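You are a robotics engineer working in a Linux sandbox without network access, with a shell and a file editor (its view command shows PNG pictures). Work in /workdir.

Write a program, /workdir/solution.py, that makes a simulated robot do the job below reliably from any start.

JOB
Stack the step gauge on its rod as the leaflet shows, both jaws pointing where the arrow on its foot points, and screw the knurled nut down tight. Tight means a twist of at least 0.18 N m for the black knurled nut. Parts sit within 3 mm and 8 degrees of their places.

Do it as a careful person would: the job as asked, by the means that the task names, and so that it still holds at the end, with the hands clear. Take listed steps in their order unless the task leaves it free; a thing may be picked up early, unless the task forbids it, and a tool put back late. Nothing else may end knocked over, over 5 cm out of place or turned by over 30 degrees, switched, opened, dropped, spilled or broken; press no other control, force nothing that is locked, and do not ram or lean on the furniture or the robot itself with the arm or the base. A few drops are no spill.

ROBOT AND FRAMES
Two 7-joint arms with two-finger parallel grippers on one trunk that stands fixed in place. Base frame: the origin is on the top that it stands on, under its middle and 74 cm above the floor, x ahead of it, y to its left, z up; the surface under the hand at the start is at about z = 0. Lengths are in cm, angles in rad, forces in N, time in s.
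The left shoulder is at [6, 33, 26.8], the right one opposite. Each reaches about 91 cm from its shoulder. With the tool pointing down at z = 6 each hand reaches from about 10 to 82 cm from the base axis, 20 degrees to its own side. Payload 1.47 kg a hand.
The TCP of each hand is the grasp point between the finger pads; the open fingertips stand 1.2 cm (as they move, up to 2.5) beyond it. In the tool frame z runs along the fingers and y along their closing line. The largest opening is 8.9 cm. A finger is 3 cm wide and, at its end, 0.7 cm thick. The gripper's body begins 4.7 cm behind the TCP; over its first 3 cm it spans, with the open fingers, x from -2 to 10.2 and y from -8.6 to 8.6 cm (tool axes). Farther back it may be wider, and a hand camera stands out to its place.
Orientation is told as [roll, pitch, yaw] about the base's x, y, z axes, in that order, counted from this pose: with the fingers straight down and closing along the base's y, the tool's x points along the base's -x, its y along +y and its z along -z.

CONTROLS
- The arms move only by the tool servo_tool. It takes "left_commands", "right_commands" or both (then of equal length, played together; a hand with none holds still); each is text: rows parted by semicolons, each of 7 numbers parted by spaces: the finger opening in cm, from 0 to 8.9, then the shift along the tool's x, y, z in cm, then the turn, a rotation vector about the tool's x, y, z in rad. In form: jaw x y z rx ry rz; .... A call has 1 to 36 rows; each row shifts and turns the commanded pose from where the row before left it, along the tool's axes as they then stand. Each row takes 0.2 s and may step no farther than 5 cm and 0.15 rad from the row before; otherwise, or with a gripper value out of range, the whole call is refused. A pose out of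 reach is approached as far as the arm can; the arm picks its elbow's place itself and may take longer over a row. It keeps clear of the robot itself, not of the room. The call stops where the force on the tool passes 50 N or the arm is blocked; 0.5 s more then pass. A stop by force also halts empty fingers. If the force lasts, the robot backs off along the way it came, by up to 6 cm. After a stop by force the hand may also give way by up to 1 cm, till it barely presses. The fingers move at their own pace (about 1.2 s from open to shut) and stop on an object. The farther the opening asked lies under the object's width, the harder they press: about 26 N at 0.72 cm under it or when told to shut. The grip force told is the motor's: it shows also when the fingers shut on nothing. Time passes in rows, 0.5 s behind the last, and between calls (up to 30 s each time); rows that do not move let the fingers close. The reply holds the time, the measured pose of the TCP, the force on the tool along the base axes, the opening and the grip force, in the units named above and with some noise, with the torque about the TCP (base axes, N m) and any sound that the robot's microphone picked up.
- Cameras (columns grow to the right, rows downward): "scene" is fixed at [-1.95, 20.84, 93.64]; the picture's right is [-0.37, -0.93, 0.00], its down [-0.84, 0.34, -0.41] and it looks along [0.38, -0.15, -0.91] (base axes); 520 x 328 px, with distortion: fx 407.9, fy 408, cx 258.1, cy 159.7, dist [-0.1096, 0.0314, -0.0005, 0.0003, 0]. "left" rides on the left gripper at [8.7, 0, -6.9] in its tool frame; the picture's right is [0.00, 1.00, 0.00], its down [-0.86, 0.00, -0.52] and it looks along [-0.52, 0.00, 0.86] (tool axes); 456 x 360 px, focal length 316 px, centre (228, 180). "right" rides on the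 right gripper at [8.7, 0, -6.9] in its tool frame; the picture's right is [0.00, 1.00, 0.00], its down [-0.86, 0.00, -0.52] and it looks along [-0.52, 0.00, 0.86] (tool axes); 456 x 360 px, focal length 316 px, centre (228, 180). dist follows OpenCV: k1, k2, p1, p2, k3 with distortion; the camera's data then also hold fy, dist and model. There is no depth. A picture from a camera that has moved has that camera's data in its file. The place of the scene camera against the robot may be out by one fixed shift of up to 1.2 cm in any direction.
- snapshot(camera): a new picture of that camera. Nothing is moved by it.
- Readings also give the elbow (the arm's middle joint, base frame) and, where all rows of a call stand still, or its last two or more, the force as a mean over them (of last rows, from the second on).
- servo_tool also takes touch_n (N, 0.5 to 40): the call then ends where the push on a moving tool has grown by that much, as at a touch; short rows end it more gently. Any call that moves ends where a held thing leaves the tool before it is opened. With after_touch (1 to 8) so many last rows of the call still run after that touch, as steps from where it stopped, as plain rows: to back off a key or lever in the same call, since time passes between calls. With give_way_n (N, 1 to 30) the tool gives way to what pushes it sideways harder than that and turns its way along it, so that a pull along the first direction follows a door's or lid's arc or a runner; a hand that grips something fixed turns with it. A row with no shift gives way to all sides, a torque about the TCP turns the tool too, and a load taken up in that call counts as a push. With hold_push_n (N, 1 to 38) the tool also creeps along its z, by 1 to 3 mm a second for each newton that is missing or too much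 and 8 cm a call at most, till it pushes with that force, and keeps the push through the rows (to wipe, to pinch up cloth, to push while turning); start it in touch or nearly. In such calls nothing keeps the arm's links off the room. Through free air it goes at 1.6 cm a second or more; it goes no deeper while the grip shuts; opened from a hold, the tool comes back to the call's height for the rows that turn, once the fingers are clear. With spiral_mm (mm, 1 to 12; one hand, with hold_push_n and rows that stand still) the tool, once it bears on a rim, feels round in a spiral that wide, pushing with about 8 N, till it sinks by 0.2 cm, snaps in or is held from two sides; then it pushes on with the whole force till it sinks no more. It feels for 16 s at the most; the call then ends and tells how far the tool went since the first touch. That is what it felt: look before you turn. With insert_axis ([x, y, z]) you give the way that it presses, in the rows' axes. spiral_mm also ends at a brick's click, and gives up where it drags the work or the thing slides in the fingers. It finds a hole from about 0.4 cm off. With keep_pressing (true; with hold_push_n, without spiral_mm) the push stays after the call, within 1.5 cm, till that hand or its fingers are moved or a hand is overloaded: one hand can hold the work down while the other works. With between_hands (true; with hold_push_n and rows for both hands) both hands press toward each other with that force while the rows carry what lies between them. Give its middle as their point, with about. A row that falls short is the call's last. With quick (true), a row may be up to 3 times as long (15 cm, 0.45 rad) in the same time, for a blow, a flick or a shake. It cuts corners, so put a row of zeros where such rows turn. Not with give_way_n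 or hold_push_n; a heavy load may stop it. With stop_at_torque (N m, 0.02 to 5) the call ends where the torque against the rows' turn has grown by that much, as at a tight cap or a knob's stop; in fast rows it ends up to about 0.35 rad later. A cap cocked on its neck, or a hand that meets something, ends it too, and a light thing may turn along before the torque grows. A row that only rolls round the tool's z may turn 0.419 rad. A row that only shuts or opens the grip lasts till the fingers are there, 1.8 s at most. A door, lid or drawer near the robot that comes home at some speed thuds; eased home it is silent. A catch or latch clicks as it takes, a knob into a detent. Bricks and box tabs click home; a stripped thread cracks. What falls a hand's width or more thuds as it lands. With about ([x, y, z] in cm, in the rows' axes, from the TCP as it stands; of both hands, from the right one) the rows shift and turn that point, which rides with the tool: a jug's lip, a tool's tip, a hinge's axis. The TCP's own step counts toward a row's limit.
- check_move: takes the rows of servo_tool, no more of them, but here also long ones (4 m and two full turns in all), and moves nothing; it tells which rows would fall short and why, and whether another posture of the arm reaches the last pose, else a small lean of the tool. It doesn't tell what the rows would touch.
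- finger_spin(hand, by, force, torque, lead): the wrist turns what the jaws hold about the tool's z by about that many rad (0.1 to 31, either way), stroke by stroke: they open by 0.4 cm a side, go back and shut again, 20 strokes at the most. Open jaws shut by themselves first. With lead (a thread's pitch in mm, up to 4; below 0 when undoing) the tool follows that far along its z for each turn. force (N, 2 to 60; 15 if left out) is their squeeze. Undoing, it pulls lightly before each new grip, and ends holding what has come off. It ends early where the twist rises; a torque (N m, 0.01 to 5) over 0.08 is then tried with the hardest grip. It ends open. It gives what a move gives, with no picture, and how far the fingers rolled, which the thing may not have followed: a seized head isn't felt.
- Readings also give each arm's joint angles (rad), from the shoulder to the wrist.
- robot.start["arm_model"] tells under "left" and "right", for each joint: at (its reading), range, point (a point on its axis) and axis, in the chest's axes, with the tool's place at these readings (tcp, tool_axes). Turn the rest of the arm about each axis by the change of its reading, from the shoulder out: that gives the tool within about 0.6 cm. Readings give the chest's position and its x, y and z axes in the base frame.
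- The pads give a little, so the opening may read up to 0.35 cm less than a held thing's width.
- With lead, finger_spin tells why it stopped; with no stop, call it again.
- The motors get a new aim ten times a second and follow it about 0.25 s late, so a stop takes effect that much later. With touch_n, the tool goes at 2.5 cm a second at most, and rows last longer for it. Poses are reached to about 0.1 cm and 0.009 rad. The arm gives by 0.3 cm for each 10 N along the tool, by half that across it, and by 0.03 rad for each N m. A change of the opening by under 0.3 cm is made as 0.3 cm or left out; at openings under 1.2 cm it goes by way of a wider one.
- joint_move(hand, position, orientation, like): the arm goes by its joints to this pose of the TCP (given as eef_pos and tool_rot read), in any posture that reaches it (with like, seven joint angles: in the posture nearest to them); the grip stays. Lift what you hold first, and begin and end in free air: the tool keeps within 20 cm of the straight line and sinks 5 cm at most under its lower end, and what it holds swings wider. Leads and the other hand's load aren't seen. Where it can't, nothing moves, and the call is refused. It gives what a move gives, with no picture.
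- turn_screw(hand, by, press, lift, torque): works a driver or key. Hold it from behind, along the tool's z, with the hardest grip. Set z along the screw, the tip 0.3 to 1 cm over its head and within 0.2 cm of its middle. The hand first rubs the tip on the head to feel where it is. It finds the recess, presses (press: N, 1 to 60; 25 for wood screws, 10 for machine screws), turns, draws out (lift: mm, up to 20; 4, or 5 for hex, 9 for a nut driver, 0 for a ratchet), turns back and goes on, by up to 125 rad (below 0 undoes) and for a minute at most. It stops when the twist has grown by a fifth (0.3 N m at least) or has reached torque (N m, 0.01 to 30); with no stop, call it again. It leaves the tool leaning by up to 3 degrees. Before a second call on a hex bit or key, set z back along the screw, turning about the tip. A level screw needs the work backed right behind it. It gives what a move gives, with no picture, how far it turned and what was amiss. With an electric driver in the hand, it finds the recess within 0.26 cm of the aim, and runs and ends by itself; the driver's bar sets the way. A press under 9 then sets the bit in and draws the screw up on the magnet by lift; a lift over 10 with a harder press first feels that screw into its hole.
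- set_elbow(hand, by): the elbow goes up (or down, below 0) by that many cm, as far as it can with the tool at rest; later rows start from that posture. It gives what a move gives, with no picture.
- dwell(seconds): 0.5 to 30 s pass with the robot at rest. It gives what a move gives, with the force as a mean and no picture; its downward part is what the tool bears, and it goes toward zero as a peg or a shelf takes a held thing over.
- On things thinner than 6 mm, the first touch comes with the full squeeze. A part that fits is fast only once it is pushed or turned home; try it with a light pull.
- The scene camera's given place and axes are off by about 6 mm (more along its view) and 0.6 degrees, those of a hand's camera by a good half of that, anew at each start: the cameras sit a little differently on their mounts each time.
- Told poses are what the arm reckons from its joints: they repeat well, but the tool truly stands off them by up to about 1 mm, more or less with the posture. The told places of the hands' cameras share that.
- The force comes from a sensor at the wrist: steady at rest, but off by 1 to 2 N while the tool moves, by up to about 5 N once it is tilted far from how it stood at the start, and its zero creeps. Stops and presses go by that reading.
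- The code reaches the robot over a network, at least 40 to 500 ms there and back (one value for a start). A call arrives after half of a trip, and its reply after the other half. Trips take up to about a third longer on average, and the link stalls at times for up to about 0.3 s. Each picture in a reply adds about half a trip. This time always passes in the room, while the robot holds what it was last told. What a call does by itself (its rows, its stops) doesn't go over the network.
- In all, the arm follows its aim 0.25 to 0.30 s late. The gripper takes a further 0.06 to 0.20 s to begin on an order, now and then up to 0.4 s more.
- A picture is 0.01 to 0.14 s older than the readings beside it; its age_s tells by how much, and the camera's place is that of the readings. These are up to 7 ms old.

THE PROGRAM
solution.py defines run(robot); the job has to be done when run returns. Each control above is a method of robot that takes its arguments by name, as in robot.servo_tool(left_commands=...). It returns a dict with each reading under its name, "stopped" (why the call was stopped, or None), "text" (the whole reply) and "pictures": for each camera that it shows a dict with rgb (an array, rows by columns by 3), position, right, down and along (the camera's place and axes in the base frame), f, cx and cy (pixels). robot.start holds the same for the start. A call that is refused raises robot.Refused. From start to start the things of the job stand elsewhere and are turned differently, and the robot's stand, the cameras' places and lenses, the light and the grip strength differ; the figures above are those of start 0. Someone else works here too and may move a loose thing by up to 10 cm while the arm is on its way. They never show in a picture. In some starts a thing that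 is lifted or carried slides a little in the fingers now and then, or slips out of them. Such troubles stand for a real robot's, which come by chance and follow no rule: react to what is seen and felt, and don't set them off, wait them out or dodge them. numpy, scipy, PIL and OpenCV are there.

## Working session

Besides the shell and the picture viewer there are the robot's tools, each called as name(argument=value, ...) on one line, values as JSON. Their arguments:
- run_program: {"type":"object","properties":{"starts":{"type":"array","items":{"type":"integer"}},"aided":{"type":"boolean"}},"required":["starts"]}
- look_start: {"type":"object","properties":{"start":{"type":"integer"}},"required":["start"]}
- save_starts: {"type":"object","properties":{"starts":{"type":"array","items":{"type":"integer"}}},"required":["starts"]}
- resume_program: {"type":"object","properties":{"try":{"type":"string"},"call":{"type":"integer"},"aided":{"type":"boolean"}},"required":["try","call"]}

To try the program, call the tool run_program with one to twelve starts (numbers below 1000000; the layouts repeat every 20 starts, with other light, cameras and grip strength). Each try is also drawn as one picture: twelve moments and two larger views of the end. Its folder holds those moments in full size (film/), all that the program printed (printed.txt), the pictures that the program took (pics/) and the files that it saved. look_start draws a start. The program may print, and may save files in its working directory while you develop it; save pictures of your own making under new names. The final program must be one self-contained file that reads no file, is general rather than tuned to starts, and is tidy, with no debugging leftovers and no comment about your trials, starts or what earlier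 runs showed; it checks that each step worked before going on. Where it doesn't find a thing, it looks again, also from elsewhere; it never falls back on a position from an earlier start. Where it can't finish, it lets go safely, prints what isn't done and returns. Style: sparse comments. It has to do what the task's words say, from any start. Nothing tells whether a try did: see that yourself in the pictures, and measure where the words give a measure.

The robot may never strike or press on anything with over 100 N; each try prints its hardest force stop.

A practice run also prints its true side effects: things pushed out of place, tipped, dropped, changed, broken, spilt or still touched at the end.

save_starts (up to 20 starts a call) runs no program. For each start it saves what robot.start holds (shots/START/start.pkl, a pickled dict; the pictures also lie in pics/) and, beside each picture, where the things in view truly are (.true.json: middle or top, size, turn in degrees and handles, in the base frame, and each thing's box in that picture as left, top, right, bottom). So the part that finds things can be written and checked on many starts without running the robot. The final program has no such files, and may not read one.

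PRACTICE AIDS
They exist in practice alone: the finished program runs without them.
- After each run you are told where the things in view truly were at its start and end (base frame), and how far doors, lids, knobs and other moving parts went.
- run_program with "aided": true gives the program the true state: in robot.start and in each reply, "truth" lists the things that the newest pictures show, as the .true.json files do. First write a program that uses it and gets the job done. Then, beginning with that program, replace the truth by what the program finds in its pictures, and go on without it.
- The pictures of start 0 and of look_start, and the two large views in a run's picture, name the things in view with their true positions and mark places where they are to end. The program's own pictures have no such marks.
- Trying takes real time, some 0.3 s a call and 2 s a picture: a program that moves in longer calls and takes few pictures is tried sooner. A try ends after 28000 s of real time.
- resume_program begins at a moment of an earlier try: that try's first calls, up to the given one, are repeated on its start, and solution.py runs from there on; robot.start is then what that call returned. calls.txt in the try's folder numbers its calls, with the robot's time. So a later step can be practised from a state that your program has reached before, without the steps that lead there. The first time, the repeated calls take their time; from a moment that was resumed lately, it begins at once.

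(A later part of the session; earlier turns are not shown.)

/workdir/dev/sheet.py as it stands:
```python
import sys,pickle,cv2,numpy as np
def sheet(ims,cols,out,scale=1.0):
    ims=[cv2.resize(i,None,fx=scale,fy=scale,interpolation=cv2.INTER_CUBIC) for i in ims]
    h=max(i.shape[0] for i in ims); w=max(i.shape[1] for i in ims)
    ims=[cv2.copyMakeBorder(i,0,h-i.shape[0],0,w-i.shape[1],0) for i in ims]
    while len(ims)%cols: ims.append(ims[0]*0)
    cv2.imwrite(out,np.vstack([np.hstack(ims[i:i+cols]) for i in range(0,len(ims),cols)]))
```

```bash
cd /workdir && cat src/20_view.py
```

```text
# Pictures

CHANNELS = np.array([[35.0, 35, 35], [20, 0, -20], [-10, 20, -10]])
BINS = 8
NORMALS = np.arange(BINS) * np.pi / BINS
CHANCE = 0.33


def sample(image, uv):
    flat = np.asarray(uv, np.float32).reshape(-1, 2)
    rows = np.resize(flat, (len(flat) // 1024 + 1, 1024, 2)) if len(flat) else np.zeros((1, 1, 2), np.float32)
    out = cv2.remap(image, rows, None, cv2.INTER_LINEAR, borderMode=cv2.BORDER_REPLICATE)
    return out.reshape(-1, *image.shape[2:])[:len(flat)].reshape(uv.shape[:-1] + image.shape[2:])


class View:
    """A picture of a hand camera, with a map of its edges by direction."""

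    def __init__(self, picture, arm):
        self.arm, self.tool = arm, arm.pose
        self.mount = Pose(picture["position"], np.array([picture[k] for k in ("right", "down", "along")]).T)
        self.f, self.centre = picture["f"], np.array([picture["cx"], picture["cy"]]) - 0.5
        self.fingers = finger_boxes(arm.span + 0.3 if arm.held else arm.width).at(arm.pose)
        self.held = arm.held.solid.at(arm.pose @ arm.grasp) if arm.held else Boxes()
        rgb = cv2.GaussianBlur(picture["rgb"].astype(np.float32), (0, 0), 0.7) + 40
        self.size = np.array(rgb.shape[1::-1])
        self.image, self.tone = cv2.transform(rgb, CHANNELS), cv2.transform(np.log(rgb), CHANNELS)
        self.gain = 1 / cv2.GaussianBlur(rgb.mean(2), (0, 0), 5)
        self.table = np.median(self.tone[rgb[..., 1] >= np.median(rgb[..., 1])][::7], 0)
        self.edges = self.edge_maps()

    def edge_maps(self):
        dx, dy = (cv2.Sobel(self.image, -1, *d, scale=1 / 8) for d in ((1, 0), (0, 1)))
        x, y = np.meshgrid(np.arange(-4, 5), np.arange(-4, 5))
        slopes, ridges = [], []
        for c, s in zip(np.cos(NORMALS), np.sin(NORMALS)):
            across, along = x * c + y * s, y * c - x * s
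            stroke = np.exp(-(across / 0.6) ** 2 - (along / 2.6) ** 2)
            slope = cv2.filter2D(dx * float(c) + dy * float(s), -1, stroke / stroke.sum())
            slope = np.sqrt(cv2.transform(slope * slope, np.ones((1, 3))))
            beside = np.exp(-((np.abs(across) - 2.2) / 0.6) ** 2 - (along / 0.8) ** 2)
            crest = cv2.dilate(slope, ((np.abs(along) < 0.6) & (np.abs(across) < 1.6)).astype(np.uint8))
            ridges.append(self.gain * np.maximum(slope - cv2.filter2D(slope, -1, beside / beside.sum()), 0))
            slopes.append((slope, crest))
        (slope, crest), ridge = np.swapaxes(slopes, 0, 1), np.array(ridges)
        floor = 0.5 + 1.5 * float(np.median((slope * self.gain)[:, ::4, ::4]))
        own = (slope / (slope.max(0) + 1e-6) * (slope / (crest + 1e-6)) ** 2) ** 2
        return ridge ** 2 / (ridge ** 2 + floor ** 2) * own

    @property
    def eye(self):
        return self.mount @ Pose(self.arm.lens[:3], turn(self.arm.lens[3:]))

    def project(self, points):
        eye = self.eye
        q = (points - eye.p) @ eye.R
        return q[..., :2] / np.maximum(q[..., 2:], 0.1) * self.f + self.centre

    def scale(self, point):
        return self.f / max(1.0, (point - self.eye.p) @ self.eye.R[:, 2])

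    def shows(self, points, cover=Boxes()):
        uv = self.project(points)
        inside = ((uv > 3) & (uv < self.size - 4)).all(-1)
        return inside & ~(self.fingers.grown(0.08) + self.held + cover).hide(self.eye.p, points)

    def trace(self, edges, R, p):
        """Edge points for one or many rotations: places, pixels, pixel normals and visible length in cm."""
        back = np.swapaxes(R, -1, -2)
        points = edges[:, :3] @ back + p
        sight = unit(self.eye.p - points)
        first, second = [((edges[:, k:k + 3] @ back) * sight).sum(-1) for k in (6, 9)]
        facing = np.where(edges[:, 12] > 0, (first > 0) != (second > 0), (first > 0) | (second > 0))
        facing &= (edges[:, 6:9] != edges[:, 9:12]).any(1) | (first > 0.2)
        tangent = edges[:, 3:6] @ back
        uv = self.project(points)
        along = unit(self.project(points + 0.01 * tangent) - uv)
        length = edges[:, 13] * np.linalg.norm(np.cross(tangent, sight), axis=-1) * facing
        return points, uv, along[..., ::-1] * [-1, 1], length

    def visible(self, thing, cover):
        points, uv, normal, length = self.trace(thing.kind.edges, thing.pose.R, thing.pose.p)
        if not isinstance(thing.kind, Part):
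            cover = cover + hiders([thing]).grown(-0.04)
        keep = length > 0.01
        keep[keep] = self.shows(points[keep], cover)
        return points[keep], uv[keep], normal[keep], length[keep]

    def strength(self, uv, normal, maps=None):
        maps = self.edges if maps is None else maps
        u, v = np.moveaxis(np.clip(np.round(uv), 0, self.size - 1).astype(int), -1, 0)
        return maps[bin_of(normal), v, u]

    def widened(self, pixels):
        size = 2 * max(1, round(pixels)) + 1
        return np.array([cv2.blur(cv2.dilate(m, np.ones((size, size))), (size, size)) for m in self.edges])

    def patch(self, spot, axes, cell, half):
        """The edge maps beyond chance around spot, widened, on a grid across the line of sight."""
        steps = np.arange(-2 * half, 2 * half + 1) * cell / 2
        uv = self.project(spot + steps[:, None] * axes[0] + steps[:, None, None] * axes[1])
        fine = np.array([sample(m, uv) for m in self.edges])
        fine = np.maximum(fine, 0.8 * np.maximum(np.roll(fine, 1, 0), np.roll(fine, -1, 0)))
        wide = np.array([cv2.GaussianBlur(cv2.dilate(m, np.ones((3, 3))), (0, 0), 0.8) for m in fine])
        return ((wide - CHANCE) * ((uv > 0) & (uv < self.size)).all(-1))[:, ::2, ::2].astype(np.float32)

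    def silhouette(self, boxes):
        mask = np.zeros(self.size[::-1], np.uint8)
        signs = np.array(list(itertools.product((-1, 1), repeat=3)))
        for c, R, half in zip(boxes.c, boxes.R, boxes.half):
            corners = c + signs * half @ R.T
            ahead = (corners - self.eye.p) @ self.eye.R[:, 2] > 0.5
            if ahead.sum() > 2:
                cv2.fillConvexPoly(mask, cv2.convexHull(np.round(self.project(corners[ahead])).astype(np.int32)), 1)
        return mask > 0

    def offsets(self, uv, normal, reach):
        """How far along each normal the picture's edge lies, and how clear it is."""
        steps = np.arange(-reach - 0.5, reach + 0.6, 0.25)
        along = normal[:, None, ::-1] * [-1, 1]
        profile = sum(sample(self.image, uv[:, None] + steps[:, None] * normal[:, None] + k * along) for k in (-1.2, 0, 1.2))
        slope, steps = np.linalg.norm(profile[:, 4:] - profile[:, :-4], axis=2) / 3, steps[2:-2]
        slope = ndimage.gaussian_filter1d(slope, 1.2, axis=1, mode="nearest") * sample(self.gain, uv)[:, None]
        peak = np.zeros(slope.shape, bool)
        peak[:, 1:-1] = (slope[:, 1:-1] >= slope[:, 2:]) & (slope[:, 1:-1] >= slope[:, :-2])
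        merit = peak * slope / (slope + 8) * np.exp(-(steps / reach) ** 2)
        best, rows = np.clip(merit.argmax(1), 1, len(steps) - 2), np.arange(len(uv))
        a, b, c = (slope[rows, best + k] for k in (-1, 0, 1))
        fine = np.clip((a - c) / np.minimum(a - 2 * b + c, -1e-6), -1, 1) / 8
        return steps[best] + fine, peak.any(1) * b ** 2 / (b ** 2 + 16)


def bin_of(normal):
    return np.round(np.arctan2(normal[..., 1], normal[..., 0]) * BINS / np.pi).astype(int) % BINS


def fit(things, views, reaches, cover=Boxes(), lenses=()):
    """Draws the things' edges onto the pictures' edges; also corrects the cameras of the arms in lenses."""
    ends = np.cumsum([0] + [t.ways.shape[1] for t in things] + [6] * len(lenses))
    spread = np.array([0.4] * 3 + [0.008] * 3)
    for reach in reaches:
        rows, gaps, weights = [], [], []
        for (i, thing), view in itertools.product(enumerate(things), views):
            points, uv, normal, length = view.visible(thing, cover + hiders(things[:i] + things[i + 1:]))
            if len(uv) < 3:
                continue
            gap, clear = view.offsets(uv, normal, reach)
            eye = view.eye
            q = (points - eye.p) @ eye.R
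            a = np.c_[normal, -(normal * q[:, :2]).sum(1) / q[:, 2]] * view.f / q[:, 2:]
            b = a @ eye.R.T
            J = np.zeros((len(uv), ends[-1]))
            J[:, ends[i]:ends[i + 1]] = np.c_[b, np.cross(points - thing.pose.p, b)] @ thing.ways
            if view.arm in lenses:
                k = len(things) + lenses.index(view.arm)
                J[:, ends[k]:ends[k + 1]] = np.c_[-a, np.cross(a, q)]
            rows.append(J)
            gaps.append(gap)
            weights.append(clear * np.minimum(length, 0.4))
        if not rows:
            return
        J, gap, weight = np.concatenate(rows), np.concatenate(gaps), np.concatenate(weights)
        stiff = np.concatenate([np.abs(t.ways).T @ [2, 2, 2, 5, 5, 5] for t in things] + [0.3 / spread ** 2] * len(lenses))
        wish = np.concatenate([np.zeros(ends[len(things)])] + [-arm.lens for arm in lenses])
        step = np.zeros(ends[-1])
        for width in (0.7, 0.4, 0.25):
            w = weight / (1 + ((gap - J @ step) / (width * reach)) ** 2)
            step = np.linalg.solve(J.T * w @ J + np.diag(stiff), J.T @ (w * gap) + stiff * wish)
        for thing, a, b in zip(things, ends, ends[1:]):
            motion = thing.ways @ step[a:b]
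            thing.pose = Pose(thing.pose.p + motion[:3], turn(motion[3:]) @ thing.pose.R)
        for arm, a in zip(lenses, ends[len(things):]):
            arm.lens = arm.lens + step[a:a + 6]


def evidence(thing, views, cover=Boxes()):
    """Edge length per picture that is found beyond chance, and the share of the visible edges that is found."""
    found = total = 0.0
    for view in views:
        _, uv, normal, length = view.visible(thing, cover)
        strength = np.max([view.strength(uv + k * normal, normal) * (1 - 0.15 * abs(k)) for k in (-1.4, -0.7, 0, 0.7, 1.4)], 0)
        found, total = found + strength @ length, total + length.sum()
    return (found - CHANCE * total) / len(views), found / max(total, 1.0)
```

```bash
cd /workdir && cat src/22_find.py
```

```text
# Finding things

def table_grid(xs, ys, z):
    return np.array([(x, y, z) for x in xs for y in ys], float)


def find_fixture(kind, views, xs, ys, yaws):
    """The best place on the table for a large thing, searched on a grid."""
    edges = kind.edges[kind.edges[:, 12] == 0][::2] if kind is FOOT else kind.edges[::1 + len(kind.edges) // 130]
    grid = table_grid(xs, ys, 0)
    scores = np.zeros((len(yaws), len(grid)))
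    for view in views:
        maps = view.widened(0.4 * view.scale(grid.mean(0)))
        maps -= maps.mean() + 0.1
        for i, yaw in enumerate(yaws):
            points, _, normal, length = view.trace(edges, turn(Z * yaw), grid.mean(0))
            uv = view.project(points[length > 0] + (grid - grid.mean(0))[:, None])
            inside = ((uv > 0) & (uv < view.size)).all(-1)
            scores[i] += (view.strength(uv, normal[length > 0], maps) * inside) @ length[length > 0]
    tried = []
    for _ in range(8):
        i, j = np.unravel_index(scores.argmax(), scores.shape)
        scores[np.ix_(np.cos(yaws - yaws[i]) > 0.97, np.linalg.norm(grid - grid[j], axis=1) < 2.5)] = -np.inf
        thing = Thing(kind, Pose(grid[j], turn(Z * yaws[i])))
        fit([thing], views, (8, 6, 4))
        for view in views:
            copy = Thing(kind, thing.pose)
            fit([copy], [view], (5, 3))
            thing.score += evidence(copy, [view])[0] / len(views)
        tried.append(thing)
    return max(tried, key=lambda t: t.score)


def find_boards(views, others):
    """The grey board is a square that is bluer than the table, the beige one a redder square."""
    xs, ys = np.arange(4, 62, 0.4), np.arange(-58, 58, 0.4)
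    grid, total, count = table_grid(xs, ys, BOARD_TOP), 0.0, 0.0
    for view in views:
        seen = view.shows(grid, solids(others))
        red = sample(view.tone, view.project(grid))[:, 1]
        total, count = total + (red - np.median(red[seen])) * seen, count + seen
    tint = np.clip(total / np.maximum(count, 1), -1.8, 3.0).reshape(len(xs), -1).astype(np.float32)
    yaws, offsets = rad(np.arange(0, 90, 3)), table_grid(np.arange(-36, 37) * 0.4, np.arange(-36, 37) * 0.4, 0)
    scores = []
    for yaw in yaws:
        reach = np.abs(offsets @ turn(Z * yaw)).max(1).reshape(73, 73)
        inner, outer = reach < 8, (reach >= 8) & (reach < 10)
        scores.append(cv2.filter2D(tint, -1, inner / inner.sum() - outer / outer.sum()).ravel())
    boards = []
    for signed in (-np.array(scores), np.array(scores)):
        i, j = np.unravel_index(signed.argmax(), signed.shape)
        boards.append(Thing(BOARD, Pose(grid[j] * [1, 1, 0], turn(Z * yaws[i]))))
        boards[-1].score = signed[i, j]
    return boards


def unexplained(views, things, grid):
    """For points over the table: how many edges and how much brass no known thing accounts for."""
    boards = [t for t in things if t.kind is BOARD]
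    bulk = solids([t for t in things if t.kind is not BOARD]).grown(0.25) + BASES
    total, count = np.zeros((2, len(grid))), np.zeros(len(grid))
    for view in views:
        maps, blind = view.edges.copy(), view.silhouette(bulk + view.fingers.grown(0.2) + view.held.grown(0.3))
        for board, side in itertools.product(boards, range(4)):
            face = board.pose @ Pose(R=turn(Z * side * np.pi / 2))
            band = view.silhouette(Boxes.spanning([7.6, 8.4, -8.3, 8.3, 0, BOARD_TOP]).at(face))
            ends = view.project(face([[8, -8, 1], [8, 8, 1]]))
            k = bin_of((ends[1] - ends[0])[::-1] * [-1, 1])
            maps[(k + np.arange(-1, 2)) % BINS] *= ~band
        scale = view.scale(grid.mean(0))
        dense = np.array([cv2.GaussianBlur(m ** 2 * ~blind, (0, 0), 0.9 * scale) for m in maps])
        dense = np.sqrt(dense * np.roll(dense, BINS // 2, 0)).sum(0) * scale
        brass = np.float32(12) * ((view.tone[..., 1] > view.table[1] + 7) & ~blind)
        uv = view.project(grid)
        seen = view.shows(grid) & (sample(blind.astype(np.float32), uv) < 0.5)
        total += np.array([sample(dense, uv), sample(cv2.GaussianBlur(brass, (0, 0), 1.3 * scale), uv)]) * seen
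        count += seen
    return total / (count + 0.5)


def attitudes(part):
    """Rotations that cover every way the part can lie, about 11 degrees apart."""
    step = 0.2 if part.form != "jaw" else 0.15
    if part.form == "jaw":
        ups = [(p, r) for p in np.arange(-5, 6) * step for r in np.linspace(0, np.pi, 10, endpoint=False)]
        leans = [turn(Y * p) @ turn(X * r) for p, r in ups]
    else:
        spins = {"block": np.pi / 2, "round": 0.01}[part.form]
        leans = [turn(X * tilt) @ turn(Z * spin) for tilt in np.arange(17 if part.hub else 9) * np.pi / 16
                 for spin in np.linspace(0, spins, max(1, round(np.sin(tilt) * spins / step)), endpoint=False)]
    yaws = turn(np.linspace(0, 2 * np.pi, round(2 * np.pi / step / 4) * 4, endpoint=False)[:, None] * Z)
    return (yaws[:, None] @ np.array(leans)).reshape(-1, 3, 3).astype(np.float32)


ATTITUDES = {part: attitudes(part) for part in STACK}


def guesses(part, spot, views, count=3):
    """The poses near spot whose edges suit the pictures best."""
    cell, play = 0.25, 10
    rotations, edges = ATTITUDES[part], part.edges[::2].astype(np.float32)
    half = int(np.linalg.norm(part.corners - part.middle, axis=1).max() / cell) + 1
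    steps = np.array(list(itertools.product(np.arange(-4, 5) * 0.4, np.arange(-4, 5) * 0.4, np.arange(-3, 5) * 0.4)))
    scores = np.zeros((len(rotations), len(steps)), np.float32)
    for view in views:
        sight = unit(view.eye.p - spot)
        right = unit(np.cross(sight, view.eye.R[:, 1]))
        axes = np.array([right, np.cross(right, sight), sight], np.float32)
        local = axes @ rotations
        u, v = np.moveaxis(np.round(local[:, :2] @ (edges[:, :3] - part.middle).T / cell).astype(int) + half, 1, 0)
        du, dv = np.moveaxis(local[:, :2] @ edges[:, 3:6].T, 1, 0)
        first, second = (local[:, 2] @ edges[:, k:k + 3].T > 0.05 for k in (6, 9))
        length = 2 * edges[:, 13] * np.hypot(du, dv) * np.where(edges[:, 12] > 0, first != second, first | second)
        bins = np.round(np.arctan2(du, -dv) * BINS / np.pi).astype(int) % BINS
        side, seen = 2 * half + 1, length > 0
        template = sparse.csr_matrix((length[seen], ((bins * side + v) * side + u)[seen], np.r_[0, seen.sum(1).cumsum()]),
                                     (len(rotations), BINS * side * side))
        patch = view.patch(spot, axes, cell, half + play)
        windows = np.lib.stride_tricks.sliding_window_view(patch, (2 * play + 1,) * 2, (1, 2))
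        shift = np.clip(np.round(steps @ axes[:2].T / cell).astype(int) + play, 0, 2 * play)
        scores += (template @ windows.reshape(BINS * side * side, -1))[:, shift[:, 1] * (2 * play + 1) + shift[:, 0]]
    lowest = (rotations[:, 2] @ (part.corners - part.middle).T).min(1)[:, None] + spot[2] + steps[:, 2]
    scores[(lowest < -0.45) | (lowest > BOARD_TOP + 0.6)] = -np.inf
    for _ in range(count):
        i, j = np.unravel_index(scores.argmax(), scores.shape)
        R = turn(turn_of(rotations[i]))
        yield Thing(part, Pose(spot + steps[j] - R @ part.middle, R), FREE)
        alike = (rotations.reshape(-1, 9) @ (R @ part.symmetries).reshape(-1, 9).T).max(1) > 1 + 2 * np.cos(0.45)
        scores[alike] = -np.inf


def colour_fault(thing, views, cover):
    """How far the colour of a part lies outside the range of its kind."""
    part, rows = thing.kind, []
    ring = np.array([[*c, 0] for c in part.outline[::len(part.outline) // 4]])
    for view in views:
        face = np.sign((view.eye.p - thing.pose.p) @ thing.pose.R[:, 2]) * part.height / 2 * Z
        points = thing.pose(np.r_[0.6 * ring + face, 0.5 * ring])
        seen = view.shows(points, cover)
        if seen.sum() > 3:
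            rows.append(np.median(sample(view.tone, view.project(points[seen])), 0)[:2] - view.table[:2])
    tone = np.median(rows, 0) if rows else part.tones.mean(1)
    return np.abs(tone - np.clip(tone, *part.tones.T)) @ [0.1, 0.7]


def ground(boards, point):
    """Height of what lies under a point."""
    return BOARD_TOP * (solids(boards).depth(np.array([*point[:2], 0.9])) < 0)


def laid_flat(part, R):
    """The rotation nearest to R in which the part lies on a face, or on its rim."""
    up = R[2]
    faces = [Z, -Z] + {"block": [X, -X, Y, -Y], "jaw": [Y, -Y], "round": [unit(up * [1, 1, 0])]}[part.form]
    face = R @ max(faces, key=lambda f: f @ up)
    return turn(unit(np.cross(face, Z)) * np.arccos(min(1.0, face[2]))) @ R


def standing(part, R, middle, height):
    """The pose with this rotation whose middle is over the given one and whose lowest point is at height."""
    return Pose([*(middle - R @ part.middle)[:2], height - (part.corners @ R[2]).min()], R)


def refined(thing, views, others):
    """Fits a part to the pictures, freely and lying flat, and rates it by edges, colour and support."""
    part, cover = thing.kind, hiders(others)
    free = Thing(part, thing.pose, FREE)
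    fit([free], views, (4, 3, 2, 1.5), cover)
    options, R = [free], laid_flat(part, free.pose.R)
    flat = Thing(part, standing(part, R, free.middle, ground([t for t in others if t.kind is BOARD], free.middle)))
    if np.linalg.norm(turn_of(R @ free.pose.R.T)) < 0.3 and abs(flat.middle[2] - free.middle[2]) < 0.6:
        fit([flat], views, (3, 2, 1.5), cover)
        options.append(flat)
    for option in options:
        gap = min(option.pose(part.corners)[:, 2].min(), solids([option]).gaps(solids(others)).min())
        option.score, option.share = evidence(option, views, cover)
        option.score += 0.4 * (option is flat) - 8 * max(0.0, abs(gap) - 0.15)
    best = max(options, key=lambda t: t.score)
    best.score -= colour_fault(best, views, cover)
    return best


def best_views(views, spot, others, count=5):
    cover = hiders([t for t in others if t.kind is not BOARD])
    around = spot + np.array([X, -X, Y, -Y]) + 0.3 * Z
    return sorted((v for v in views if v.shows(around, cover).sum() > 2), key=lambda v: -v.scale(spot))[:count]


def read_spot(spot, kinds, views, others):
    """For each kind its best pose near spot."""
    return {kind: max((refined(guess, views, others) for guess in guesses(kind, spot, views)), key=lambda t: t.score)
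            for kind in kinds}


def find_parts(wanted, views, known):
    """Searches the pictures for the wanted parts, and returns those that it finds."""
    grid = table_grid(np.arange(2, 62, 0.4), np.arange(-62, 62, 0.4), BOARD_TOP)
    clutter, brass = unexplained(views, known, grid)
    spots, taken = [], []
    for heat, group in ((brass, [k for k in wanted if k is JAW]), (clutter, [k for k in wanted if k is not JAW])):
        for _ in range(len(group) and len(group) + 4):
            spot = grid[heat.argmax()]
            near = best_views(views, spot, known)
            if heat.max() > 2.0 and len(near) > 1:
                options = read_spot(spot, set(group), near, known + taken)
                best = max(options.values(), key=lambda t: t.score)
                if best.score > 1.5:
                    spots.append(options)
                    taken.append(best)
                    beside = solids([best]).depth(grid * [1, 1, 0] + best.middle[2] * Z) < 1.2
                    clutter[beside] = brass[beside] = 0
            heat[np.linalg.norm(grid - spot, axis=1) < 1.6] = 0
    if not spots:
        return []
    scores = np.array([[max(0.0, s[k].score) if k in s else 0.0 for k in wanted] for s in spots])
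    return [spots[i][wanted[j]] for i, j in zip(*linear_sum_assignment(-scores)) if scores[i, j] > 1.5]
```

```bash
cd /workdir && cat src/30_arm.py src/35_rig.py
```

```text
# The robot

def fingertip(opening):
    """How far the fingertips stand beyond the TCP."""
    return np.sqrt(5.5 ** 2 - (opening / 2 - 0.9) ** 2) - 2.99


def finger_boxes(opening, wider=0.0):
    """The fingers, with the room that they sweep as they open wider."""
    tip, y, out = fingertip(opening), opening / 2, (opening + wider) / 2
    spans = []
    for side in (1, -1):
        spans += [[-1.6, 1.6, side * y, side * (out + 0.75), tip - 1.0, tip],
                  [-1.6, 1.6, side * y, side * (out + 1.45), tip - 4.0, tip - 1.0],
                  [-1.6, 1.6, side * (y + 0.1), side * (out + 2.7), tip - 5.6, tip - 4.0],
                  [-1.0, 1.0, side * (y + 0.1), side * max(out + 4.2, 6.0), -8.0, tip - 5.2]]
    return Boxes.spanning(*spans)


def palm_boxes():
    body = Boxes.spanning([-2.4, 2.4, -5.0, 5.0, -6.0, -4.7], [-2.7, 2.7, -5.0, 5.0, -8.0, -6.0],
                          [-3.1, 3.1, -5.0, 5.0, -11.0, -8.0], [-3.8, 3.8, -4.8, 4.8, -18.0, -11.0],
                          [-5.8, -2.5, -1.9, 1.9, -11.8, -8.0])
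    camera = Boxes([(9.1, 0, -8.0), (5.8, 0, -10.3)], [CAMERA_AXES, turn(-0.62 * Y)],
                   [(1.8, 1.6, 1.2), (3.4, 0.7, 0.6)])
    return body + camera


PALM = palm_boxes()
TRUNK = Boxes.spanning([-9, 7, -5, 5, 0, 14], [-6, 3, -4, 4, 0, 110])
BASES = TRUNK + Boxes.spanning([-2, 13.2, 26, 40, 0, 2], [-2, 13.2, -40, -26, 0, 2])
TABLE_LAYER = Boxes.spanning([-20, 90, -90, 90, 0, 4.2])


def hand_boxes(opening, wider=0.0):
    return finger_boxes(opening, wider) + PALM


def clearance(boxes, p, R, obstacles, within=2.0):
    """For boxes that ride with each of the poses p, R: the least gap to the obstacles and the table."""
    p, R = np.reshape(p, (-1, 3)), np.reshape(R, (-1, 3, 3))
    out = []
    for k in range(0, len(p), 500):
        c = boxes.c @ np.swapaxes(R[k:k + 500], 1, 2) + p[k:k + 500, None]
        placed = Boxes(c, R[k:k + 500, None] @ boxes.R, np.tile(boxes.half, (len(c), 1)))
        low = placed.c[:, 2] - (np.abs(placed.R[:, 2]) * placed.half).sum(1)
        out.append(np.minimum(placed.gaps(obstacles, within), low).reshape(len(c), -1).min(1))
    return np.concatenate(out) if out else np.zeros(0)


class Arm:
    """Kinematics of one arm, and what it was last told."""

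    def __init__(self, name, start):
        model, chest = start["arm_model"][name], Pose(start["chest position"], np.array(start["chest axes"]).T)
        self.name, self.side = name, 1 if name == "left" else -1
        self.zero = np.array(model["at"])
        self.low, self.high = np.array(model["range"]).T
        self.points, self.axes = chest(model["point"]), unit(np.array(model["axis"]) @ chest.R.T)
        self.tool = chest @ Pose(model["tcp"], turn(turn_of(np.array(model["tool_axes"]).T)))
        self.opening, self.held, self.grasp, self.span, self.rest = 8.9, None, None, 0.0, None
        self.lens = np.zeros(6)
        self.read(start)
        self.aim = self.pose

    def read(self, reply):
        n = self.name
        self.pose = Pose(reply[n + "_eef_pos"], Rotation.from_euler("xyz", reply[n + "_tool_rot"]).as_matrix() @ TOOL_DOWN)
        self.q = np.array(reply[n + "_joint angles"])
        self.force, self.torque = np.array(reply[n + "_contact_force"]), np.array(reply[n + "_ft_torque"])
        self.width = reply[n + "_grip_width"]

    def forward(self, q):
        R, t, points, axes = np.eye(3), np.zeros(3), [], []
        for p, a, step in zip(self.points, self.axes, turn(self.axes * (q - self.zero)[:, None])):
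            points.append(R @ p + t)
            axes.append(R @ a)
            t, R = t + R @ (p - step @ p), R @ step
        return Pose(t, R) @ self.tool, np.array(points), np.array(axes)

    def inverse(self, goal, q, elbow=None):
        """Joint angles for goal near q; with elbow given, the spare freedom seeks room to the joints' ends."""
        for i in range(60):
            pose, points, axes = self.forward(q)
            error = np.r_[(goal.p - pose.p) / 30, turn_of(goal.R @ pose.R.T)]
            J = np.r_[np.cross(axes, pose.p - points).T / 30, axes.T]
            back = J.T @ np.linalg.inv(J @ J.T + 1e-4 * np.eye(6))
            step = back @ error
            if elbow is not None and i < 45:
                wish = 0.8 * (np.maximum(self.low + 0.55 - q, 0) - np.maximum(q - self.high + 0.55, 0))
                wish[2] += 0.15 * (elbow - q[2])
                wish[3] -= 0.5 * max(0.0, q[3] - 2.75)
                wish[4] -= 0.05 * q[4]
                step += wish - back @ (J @ wish)
            q = np.clip(q + step / max(1, np.abs(step).max() / 0.4), self.low, self.high)
            if np.abs(step).max() < 1e-3:
                break
        room = np.minimum(q - self.low, self.high - q)
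        return q if np.abs(error).max() < 3e-3 and room.min() > 0.08 and room[6] > 0.15 else None

    def postures(self, goal):
        wrist = goal.p - 22 * goal.R[:, 2] - self.points[0]
        swing = -self.side * heading(wrist)
        for elbow in (0.0, -0.7, 0.7):
            seed = np.array([swing - 0.7 * elbow, -0.4, elbow, 2.3, 0, 1.3, 0])
            twist = turn_of(goal.R @ self.forward(seed)[0].R.T) @ self.forward(seed)[2][6]
            for last in (twist, twist - np.sign(twist) * 2 * np.pi):
                if abs(last) < 4.2:
                    q = self.inverse(goal, np.r_[seed[:6], np.clip(last, -2.8, 2.8)], elbow)
                    if q is not None:
                        yield q

    def links(self, q):
        """Balls that cover the arm: column and upper arm first, then forearm and wrist."""
        tool, p, a = self.forward(q)
        forearm = p[4] + 20 * a[4] * np.sign(a[4] @ (p[3] - p[4]))
        lines = [(p[0] * [1, 1, 0], p[0], 5, 6.5), (p[0], p[2], 5, 6.5), (p[3], forearm, 4, 6.5),
                 (forearm, p[4], 5, 5.5), (p[4] - 2.5 * a[5], p[4] + 2.5 * a[5], 2, 5.5),
                 (tool.p - 24 * tool.R[:, 2], tool.p - 18 * tool.R[:, 2], 3, 4.8)]
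        return (np.concatenate([np.linspace(u, v, n) for u, v, n, _ in lines]),
                np.concatenate([np.full(n, r) for _, _, n, r in lines]))

    def boxes(self):
        if self.held:
            return hand_boxes(self.span) + self.held.solid.at(self.grasp)
        return hand_boxes(self.width)


def viewing_pose(target, azimuth, elevation, distance):
    """The tool pose whose camera looks at target."""
    R = turn(Z * azimuth) @ turn(Y * (elevation - rad(58.9))) @ TOOL_DOWN
    return Pose(target - R @ (distance * CAMERA_AXES[:, 2] + CAMERA_AT), R)


class Unreachable(Trouble):
    """The arm cannot go there; it has touched nothing."""


class Rig:
    """Moves the arms, keeping them clear of each other and of what is known of the room."""

    def __init__(self, robot, obstacles):
        self.robot, self.obstacles = robot, obstacles
        self.arms = [Arm(name, robot.start) for name in HANDS]
        self.parked = set()

    def other(self, arm):
        return self.arms[arm is self.arms[0]]

    def call(self, control, **arguments):
        reply = getattr(self.robot, control)(**arguments)
        for arm in self.arms:
            arm.read(reply)
        return reply

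    def elbow_room(self, arm, q, boxes, room, other_q):
        """The least gap of links and hand to the rest of the robot; zero if a link comes near the room."""
        balls, radii = arm.links(q)
        if (room.depth(balls[5:]) - radii[5:]).min() < 1.0 or (balls[5:, 2] - radii[5:]).min() < 1.0:
            return 0.0
        other, hand = self.other(arm), boxes.at(arm.forward(q)[0])
        far, far_radii = other.links(other_q)
        far_hand = other.boxes().at(other.forward(other_q)[0])
        gaps = [hand.depth(balls[:9]) - radii[:9], hand.gaps(far_hand + TRUNK, 8), [12 * (3.35 - q[3])],
                np.linalg.norm(balls[-5:, None] - balls[:8], axis=2) - radii[-5:, None] - radii[:8] + 2.5,
                np.linalg.norm(balls[:, None] - far, axis=2) - radii[:, None] - far_radii,
                hand.depth(far) - far_radii, (far_hand + TRUNK).depth(balls[5:]) - radii[5:]]
        return min(np.min(g) for g in gaps)

    def posture(self, arm, goal, boxes, rise=np.zeros(3), need=5.5):
        """Joint angles for goal shifted by rise, from which the tool can go straight to goal."""
        room, other_q = self.obstacles(), self.rest(self.other(arm))[1]
        for q in arm.postures(goal):
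            for share in np.linspace(0, 1, 1 + int(np.ceil(np.linalg.norm(rise) / 7))):
                q = arm.inverse(goal.shifted(share * rise), q)
                if q is None or self.elbow_room(arm, q, boxes, room, other_q) < need:
                    break
            else:
                return q
        return None

    def rest(self, arm):
        goal = Pose([24, arm.side * 60, 36], turn(Z * arm.side * 2.6) @ TOOL_DOWN)
        if arm.rest is None:
            arm.rest = next(arm.postures(goal))
        return goal, arm.rest

    def park(self, arm):
        if arm not in self.parked:
            self.follow(arm, *self.rest(arm))
            self.parked.add(arm)

    def way_clear(self, arm, start, end, room):
        boxes, other_q = arm.boxes(), self.other(arm).q
        way = np.linspace(start, end, 3 + int(np.abs(end - start)[:6].max() / 0.05 + abs(end - start)[6] / 0.15))
        poses = [arm.forward(q)[0] for q in way]
        gaps = clearance(boxes, [t.p for t in poses], [t.R for t in poses], room)
        if gaps.min() < min(1.8, gaps[0] - 0.1, gaps[-1] - 0.1):
            return False
        first, *between, last = [self.elbow_room(arm, q, boxes, room, other_q) for q in (start, *way[2:-1:3], end)]
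        return min(between, default=9) > min(3.0, first - 0.5, last - 0.5)

    def follow(self, arm, goal, q):
        """Goes by the joints to goal, over higher ground where the direct way is not free."""
        room, refusals = self.obstacles(), 0

        def above(joints, height):
            pose = arm.forward(joints)[0]
            return arm.inverse(pose.shifted(Z * max(0.0, height - pose.p[2])), joints)

        def routes():
            yield [q]
            for height in (16, 23, 29, 37):
                yield [above(arm.q, height), q]
                yield [above(q, height), q]
                yield [above(arm.q, height), above(q, height), q]
            yield [above(arm.q, 30), self.rest(arm)[1], above(q, 30), q]

        for route in routes():
            if any(r is None for r in route):
                continue
            if all(self.way_clear(arm, a, b, room) for a, b in zip([arm.q] + route, route)):
                try:
                    for joints in route:
                        if joints is q or min(np.abs(joints - arm.q).max(), np.abs(joints - q).max()) > 0.01:
                            self.jump(arm, goal if joints is q else arm.forward(joints)[0], joints)
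                    return
                except self.robot.Refused:
                    refusals += 1
                    if refusals > (4 if q is arm.rest else 1):
                        break
        raise Unreachable(f"no free way for the {arm.name} arm")

    def jump(self, arm, goal, q):
        angles = Rotation.from_matrix(goal.R @ TOOL_DOWN).as_euler("xyz")
        reply = self.call("joint_move", hand=arm.name, position=goal.p.tolist(), orientation=angles.tolist(),
                          like=q.tolist())
        self.parked.discard(arm)
        arm.aim = goal
        if np.linalg.norm(arm.pose.p - goal.p) > 0.6:
            arm.aim = arm.pose
            raise Trouble(f"the {arm.name} arm fell short: {reply['stopped']}")

    def travel(self, arm, goal, q):
        self.park(self.other(arm))
        self.follow(arm, goal, q)

    def rows(self, arm, goal, step):
        shift, twist = goal.p - arm.aim.p, turn_of(arm.aim.R.T @ goal.R)
        n = int(np.clip(np.ceil(max(np.linalg.norm(shift) / step, np.linalg.norm(twist) / 0.1)), 1, 36))
        rows = [[arm.opening, *((arm.aim.R @ turn(twist * i / n)).T @ shift / n), *(twist / n)] for i in range(n)]
        return {arm.name + "_commands": "; ".join(" ".join(f"{v:.5f}" for v in row) for row in rows)}

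    def slide(self, arm, goal, step=1.5, **options):
        """Moves the tool straight to goal; tells whether it got there."""
        self.parked.discard(arm)
        reply = self.call("servo_tool", **self.rows(arm, goal, step), **options)
        arrived = not reply["stopped"] and np.linalg.norm(arm.pose.p - goal.p) < 0.6
        arm.aim = goal if arrived else arm.pose
        return arrived

    def grip(self, arm, opening):
        arm.opening = float(np.clip(opening, 0, 8.9))
        self.slide(arm, arm.aim)

    def picture(self, arm):
        return View(self.robot.snapshot(camera=arm.name)["pictures"][arm.name], arm)

    def look(self, arms, target, azimuth, elevation, distance, cover=Boxes()):
        """A picture of target from about the given side, or None if no hand can get there."""
        room, tries = self.obstacles(), 0
        changes = itertools.product((0, 0.25, -0.25, 0.5, -0.5, 0.8, -0.8), (0, 0.2, 0.4), (0, 4, 9), arms)
        for swing, steeper, farther, arm in sorted(changes, key=lambda c: abs(c[0]) + 1.5 * c[1] + 0.08 * c[2]
                                                   + 0.7 * arms.index(c[3])):
            goal, boxes = viewing_pose(target, azimuth + swing, elevation + steeper, distance + farther), arm.boxes()
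            if elevation + steeper > 1.6 or clearance(boxes, goal.p, goal.R, room + TABLE_LAYER)[0] < 1.5:
                continue
            q = None if cover.hide(goal(CAMERA_AT), target[None])[0] else self.posture(arm, goal, boxes)
            if q is not None and tries < 4:
                try:
                    self.travel(arm, goal, q)
                    return self.picture(arm)
                except Unreachable:
                    tries += 1
        return None
```

```bash
cd /workdir && cat src/40_plan.py; cat dev/t_plan.py dev/load.py dev/spy.py
```

```text
# Choosing grips. A grip is the pose of the tool in the part's frame.

LEAST_GAP = 0.14
RELEASE = 0.8
PICK_RISE = 6.0


def pitch(R):
    """The lean of the tool about its closing line, above zero with the camera on the upper side."""
    return np.arctan2(R[..., 2, 0], -R[..., 2, 2])


def pinches(part, up):
    """Ways to close on a part: line, width, and the middle and half sides of the patch that the pads may bear on."""
    top, zero = part.height / 2, np.zeros(3)
    if part.form == "block":
        return [(X, 2.4, zero, top * Z, 1.2 * Y), (Y, 2.4, zero, top * Z, 1.2 * X),
                (Z, part.height, zero, 1.2 * X, 1.2 * Y)]
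    if part.form == "jaw":
        return [(Y, 2.4, -X, top * Z, 2.2 * X), (X, 6.4, -2 * X, top * Z, 0.6 * Y), (Z, 1.0, -1.6 * X, Y, 2.8 * X)]
    level = turn(Z * (heading(up) + np.pi / 2))
    return [(level @ turn(Z * a) @ X, 2 * part.outline[0, 0], part.hub / 2 * Z, (top - part.hub / 2) * Z, zero)
            for a in np.arange(8) * np.pi / 8] + [(Z, part.height, zero, 0.65 * level @ Y, 0.65 * level @ X)]


def crowding(width, p, R, room):
    """Cost of the hand's nearness to things at these poses, infinite where it does not fit."""
    cost = np.full(len(p), np.inf)
    for w in np.unique(width):
        i = np.flatnonzero(width == w)
        i = i[clearance(hand_boxes(w, RELEASE), p[i], R[i], room, 0.2) > LEAST_GAP]
        cost[i] = 3 * (0.7 - clearance(hand_boxes(w, RELEASE + 0.3), p[i] + 0.55 * Z, R[i], room, 0.7))
    return cost


class Grips:
    """Many grips on one part, with width, cost, and a face normal across the closing line."""

    def __init__(self, part, p, R, width, cost, face):
        self.part, self.p, self.R, self.width, self.cost, self.face = part, p, R, width, cost, face

    def __getitem__(self, i):
        return Grips(self.part, self.p[i], self.R[i], self.width[i], self.cost[i], self.face[i])


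def grips_on(thing, room):
    """All grips with which a hand fits round the part where it lies."""
    part, up = thing.kind, thing.pose.R[2]
    floor, rows = (part.corners @ up).min(), []
    grid = np.array(list(itertools.product(np.linspace(-0.9, 0.9, 10), np.linspace(-0.92, 0.92, 12))))
    sideways, heights = np.array(list(itertools.product(np.arange(-11, 12) * 0.3, (0.2, 0.4, 0.7, 1, 1.4, 1.8, 2.3)))).T
    for (line, width, middle, u, v), sign in itertools.product(pinches(part, up), (1, -1)):
        y = sign * line
        if abs(y @ up) > 0.6:
            continue
        rising, patch = unit(up - y * (y @ up)), middle + grid @ [u, v]
        area = 4 * np.linalg.norm(u) * (np.linalg.norm(v) or 0.8)
        bulge = np.zeros(3) if v.any() else 0.4 * np.cross(y, Z)
        for z in turn(rad(np.arange(0, 360, 10))[:, None] * y) @ unit(u):
            x = np.cross(y, z)
            lean = np.arctan2(x @ up, -z @ up)
            if not rad(-36) < lean < rad(66):
                continue
            tip = middle + sideways[:, None] * np.cross(y, rising)
            wanted = floor + heights + 1.6 * abs(x @ up) + width / 2 * abs(y @ up)
            tip = tip + ((wanted - tip @ up) / (rising @ up))[:, None] * rising
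            across, along = ((patch - tip[:, None]) @ axis for axis in (x, z))
            inside = (np.abs(across) < 1.4 - abs(bulge @ x)) & (along < -0.12 - abs(bulge @ z)) & (along > -3.6)
            hold = area * inside.mean(1)
            lever = np.linalg.norm(inside @ patch / np.maximum(inside.sum(1), 1)[:, None] - 0.85 * part.middle, axis=1)
            cost = 1.5 / np.maximum(hold, 0.1) + 0.3 * lever + 0.15 * np.abs((middle - tip) @ x)
            cost += (0.6 if lean > 0 else 1.6) * lean ** 2 + 4 * abs(y @ up)
            rows += [(tip[i] - fingertip(width) * z, np.c_[x, y, z], width, cost[i], unit(u))
                     for i in np.flatnonzero(hold > 0.7)]
    grips = Grips(part, *(np.array(column) for column in zip(*rows)))
    grips.cost += crowding(grips.width, thing.pose(grips.p), thing.pose.R @ grips.R, room)
    return grips[np.isfinite(grips.cost)]


def mountings(grips, seat, room):
    """Cost, grip and tool pose for each way to bring the part to its seat on the rod."""
    part = grips.part
    turns = seat.R @ part.symmetries[::2 if part.form == "round" else 1]
    i, k = np.mgrid[:len(grips.p), :len(turns)].reshape(2, -1)
    p, R = seat.p + (turns[k] @ grips.p[i, :, None])[..., 0], turns[k] @ grips.R[i]
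    cost = grips.cost[i] + pitch(R) ** 2
    usable = (np.abs(R[:, 2, 1]) < 0.05) & (np.abs(pitch(R)) < rad(36)) & (grips.width[i] < 3)
    if part is NUT:
        usable &= (np.abs(pitch(R)) < 0.05) & (np.linalg.norm(grips.p[i, :2], axis=1) < 0.2)
    best = np.flatnonzero(usable)[np.argsort(cost[usable])][:8000]
    cost = cost[best] + crowding(grips.width[i[best]], p[best], R[best], room)
    return [(c, i[j], Pose(p[j], R[j])) for c, j in zip(cost, best) if np.isfinite(c)]


def layings(grips, drop=0.2):
    """Cost, grip, tool pose and lie for each way to set the part down at the origin.

    The lie is 0 for upright, 1 for on its side and 2 for upside down."""
    part, options = grips.part, []
    for quarter, slant in itertools.product(range(4), (0.0, 0.26, -0.26)):
        up = (turn(grips.R[:, :, 1] * quarter * np.pi / 2) @ grips.face[..., None])[..., 0]
        lie = np.round(1 - (part.symmetries[:, 2, 2] * up[:, 2:]).max(1))
        local = (up[:, None] @ grips.R)[:, 0]
        lean = np.arctan2(local[:, 0], -local[:, 2]) + slant
        usable = (lean > rad(-31)) & (lean < rad(62)) & ((lie == 0) | (slant == 0))
        for w in np.unique(grips.width[usable]):
            i = np.flatnonzero(usable & (grips.width == w) & ((part is not JAW) | (np.abs(up[:, 0]) < 0.5)))
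            R = TOOL_DOWN @ turn(lean[i, None] * Y) if len(i) else np.zeros((0, 3, 3))
            lying = R @ np.swapaxes(grips.R[i], 1, 2)
            p = (lying @ (grips.p[i] - part.middle)[..., None])[..., 0]
            p[:, 2] -= (lying[:, 2] @ (part.corners - part.middle).T).min(1)
            short = np.maximum(0.2 - clearance(hand_boxes(w, RELEASE), p, R, Boxes()), 0)
            cost = grips.cost[i] + np.where(lean[i] > 0, 0.6, 1.6) * lean[i] ** 2 + 3 * abs(slant) + 6 * short
            options += [(cost[j], i[j], Pose(p[j] + short[j] * Z, R[j]), lie[i[j]]) for j in np.flatnonzero(short < drop)]
    return options


def free_spots(near, arm, things, count=3):
    """Roomy places on the table or on a board for setting a part down."""
    grid = table_grid(np.arange(18, 56, 1.5), np.arange(-54, 55, 1.5), 0)
    boards = solids([t for t in things if t.kind is BOARD])
    on_board = boards.grown([-3.5, -3.5, 0]).depth(grid + Z) < 0
    free = solids([t for t in things if t.kind is not BOARD]).depth(grid + Z)
    free = np.where(on_board, free, np.minimum(free, boards.depth(grid + Z) + 1))
    reach = np.linalg.norm(grid[:, :2] - arm.points[0, :2], axis=1)
    merit = np.minimum(free, 8) - 0.05 * np.linalg.norm(grid - near, axis=1) - 0.3 * np.abs(reach - np.clip(reach, 30, 52))
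    for _ in range(count):
        best = merit.argmax()
        yield grid[best] + BOARD_TOP * on_board[best] * Z
        merit[np.linalg.norm(grid - grid[best], axis=1) < 12] = -np.inf


def rise_of(tool):
    """The way up from a grip, in the plane of the pads."""
    return PICK_RISE * unit(Z - tool.R[:, 1] * tool.R[2, 1])


def way_out_free(width, tool, rise, room):
    p = tool.p + np.linspace(0, 1, 9)[:, None] * rise
    return clearance(hand_boxes(width, RELEASE), p, [tool.R] * len(p), room, 0.2).min() > LEAST_GAP


class Move:
    """One pick and place: the tool poses at both ends, and the joint angles above them."""

    def __init__(self, arm, width, grip, mounts):
        self.arm, self.width, self.grip, self.mounts = arm, width, grip, mounts
        self.pick = self.pick_q = self.place = self.place_q = None


class Planner:
    """Finds moves for one part among the other things; seat is its place on the rod."""

    def __init__(self, rig, others, seat):
        self.rig, self.others, self.room, self.seat = rig, others, solids(others), seat
        self.postures, self.spots = {}, {}

    def posture(self, arm, tool, boxes, rise, need):
        key = (arm, need, *np.round(tool.R.ravel() * 4), *np.round(tool.p / 5))
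        if self.postures.get(key, True) is not None:
            self.postures[key] = self.rig.posture(arm, tool, boxes, rise, need)
        return self.postures[key]

    def rise_to_rod(self, part):
        return Z * (ROD_TOP + 2.5 + part.height / 2 - self.seat.p[2])

    def place(self, move, part, tool, need, near):
        """Completes the move with a pose and a posture for placing, if there is one."""
        boxes = hand_boxes(move.width, RELEASE) + part.solid.at(move.grip.inverse())
        if move.mounts:
            tools, rise = [tool], self.rise_to_rod(part)
        else:
            if move.arm not in self.spots:
                self.spots[move.arm] = list(free_spots(near.p, move.arm, self.others))
            yaws = heading(near.R[:, 1]) - np.pi / 2 + rad([0, 30, -30, 60, -60, 90, -90, 120, -120, 150, -150, 180])
            tools = [Pose(spot, turn(Z * yaw)) @ tool for spot in self.spots[move.arm] for yaw in yaws]
            gaps = clearance(boxes, [t.p + 0.8 * Z for t in tools], [t.R for t in tools], self.room)
            tools, rise = [t for t, gap in zip(tools, gaps) if gap > 0.7], PICK_RISE * Z
        for move.place in tools:
            move.place_q = self.posture(move.arm, move.place, boxes, rise, need)
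            if move.place_q is not None:
                return True
        return False

    def moves(self, thing, staged):
        """Moves, the best first: onto the rod, else to a free place and nearer to upright."""
        grips = grips_on(thing, self.room)
        lie = round(thing.tilt / (np.pi / 2))
        options = [(cost, i, tool, True) for cost, i, tool in mountings(grips, self.seat, self.room)]
        options += [(cost + 3 + 6 * new + 20 * (staged and new >= lie), i, tool, False)
                    for cost, i, tool, new in layings(grips)]
        hands = [(0.7 * (arm.side * (thing.pose.p[1] - self.seat.p[1]) < 0) + extra, arm, need)
                 for arm in self.rig.arms for extra, need in ((0, 5.5), (2.5, 2.0))]
        costs = np.array([o[0] for o in options])[:, None] + [h[0] for h in hands]
        offered = set()
        for k in np.argsort(costs, axis=None):
            (_, i, tool, mounts), (_, arm, need) = options[k // len(hands)], hands[k % len(hands)]
            move = Move(arm, grips.width[i], Pose(grips.p[i], grips.R[i]), mounts)
            move.pick = thing.pose @ move.grip
            key = (arm, *np.round(move.pick.R.ravel() * 2))
            if key in offered:
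                continue
            rise = rise_of(move.pick)
            move.pick_q = self.posture(arm, move.pick, hand_boxes(move.width, 1.5), rise, need)
            if (move.pick_q is not None and way_out_free(move.width, move.pick, rise, self.room)
                    and self.place(move, thing.kind, tool, need, move.pick)):
                offered.add(key)
                move.cost = costs.flat[k]
                yield move
exec(open('/workdir/dev/data.py').read())
PP={**pickle.load(open('/tmp/parts0.pkl','rb')),**pickle.load(open('/tmp/parts1.pkl','rb'))}
class R_: pass
K={k.name:k for k in (FOOT,BOARD,LEAFLET)}
for f in FILES[int(sys.argv[1])::2]:
    r=R_(); r.start=pickle.load(open(f,'rb'))['start']
    th=[Thing(K[n],Pose(p,R)) for n,p,R in FIX[f]['things']]
    loose=[Thing(STACK[i],Pose(p,R)) for i,p,R,_ in PP[f]]; placed=[]; z=2
    for kind in STACK:
        t=[t for t in loose if t.kind is kind][0]; loose.remove(t)
        seat=th[0].pose@Pose([0,0,z+kind.height/2]); z+=kind.height; staged=False; s=''
        for step in range(4):
            oth=th+loose+placed; rig=Rig(r,lambda:solids(oth)); t0=time.time()
            m=next(Planner(rig,oth,seat).moves(t,staged),None)
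            if m is None: s+=' NONE %.1fs'%(time.time()-t0); break
            g=m.grip.inverse()
            s+=' | t%d %s w%.1f %d>%d c%.1f at %s %s %.1fs'%(np.degrees(t.tilt),m.arm.name[0],m.width,round(np.degrees(pitch(m.pick.R))),round(np.degrees(pitch(m.place.R))),m.cost,g.p[::2].round(1),'M' if m.mounts else (m.place@g).p.round(),time.time()-t0)
            if m.mounts: break
            P=m.place@g; t=Thing(kind,standing(kind,laid_flat(kind,P.R),P(kind.middle),ground(th[1:3],P(kind.middle)))); staged=True
        print(f[-12:-9],'%-7s'%kind.name[:7],s,flush=True); placed.append(Thing(kind,seat))
import glob,pickle,time,sys,re
sys.path.insert(0,'/workdir/dev')
for f in sorted(glob.glob('/workdir/src/*.py')): exec(compile(open(f).read(),f,'exec'))
np.set_printoptions(precision=2,suppress=True,linewidth=200)
from sheet import sheet
import pickle as _pk, time as _tm, builtins as _bi, traceback as _tb
_logf=open('log.txt','w',buffering=1)
def _log(*a): _bi.print(*a,file=_logf)
np.set_printoptions(precision=3,suppress=True,linewidth=220)
class Spy:
    def __init__(s,r): s.r=r; s.n=0; s.Refused=r.Refused; s.start=r.start; s.last=r.start
    def __getattr__(s,name):
        f=getattr(s.r,name)
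        def g(**k):
            h=k.get('hand') or k.get('camera') or ('left' if 'left_commands' in k else 'right')
            try: r=f(**k)
            except s.r.Refused as e:
                _log('  REFUSED',name,h,e,{a:np.round(b,3).tolist() for a,b in k.items() if a in('position','like')},'from',s.last[h+'_joint angles']); raise
            s.n+=1
            if name=='snapshot': _log('  #%d snapshot %s'%(s.n,h))
            elif 'time_s' in r:
                s.last=r
                _log('  #%d %.0fs %s %s'%(s.n,r['time_s'],name[:5],h[0]),r[h+'_eef_pos'],r[h+'_tool_rot'],'F',r[h+'_contact_force'],'T',r[h+'_ft_torque'],'w',r[h+'_grip_width'],r[h+'_grasp_force'],r['stopped'] or '',
                     {a:b for a,b in r.items() if not a.startswith(('left_','right_','chest','left joints','right joints')) and a not in('time_s','stopped','text','pictures','truth')} or '',
                     ('dq %.2f'%np.abs(np.array(k['like'])-r[h+'_joint angles']).max()) if 'like' in k else '')
            s.truth=r.get('truth')
            return r
        return g
```

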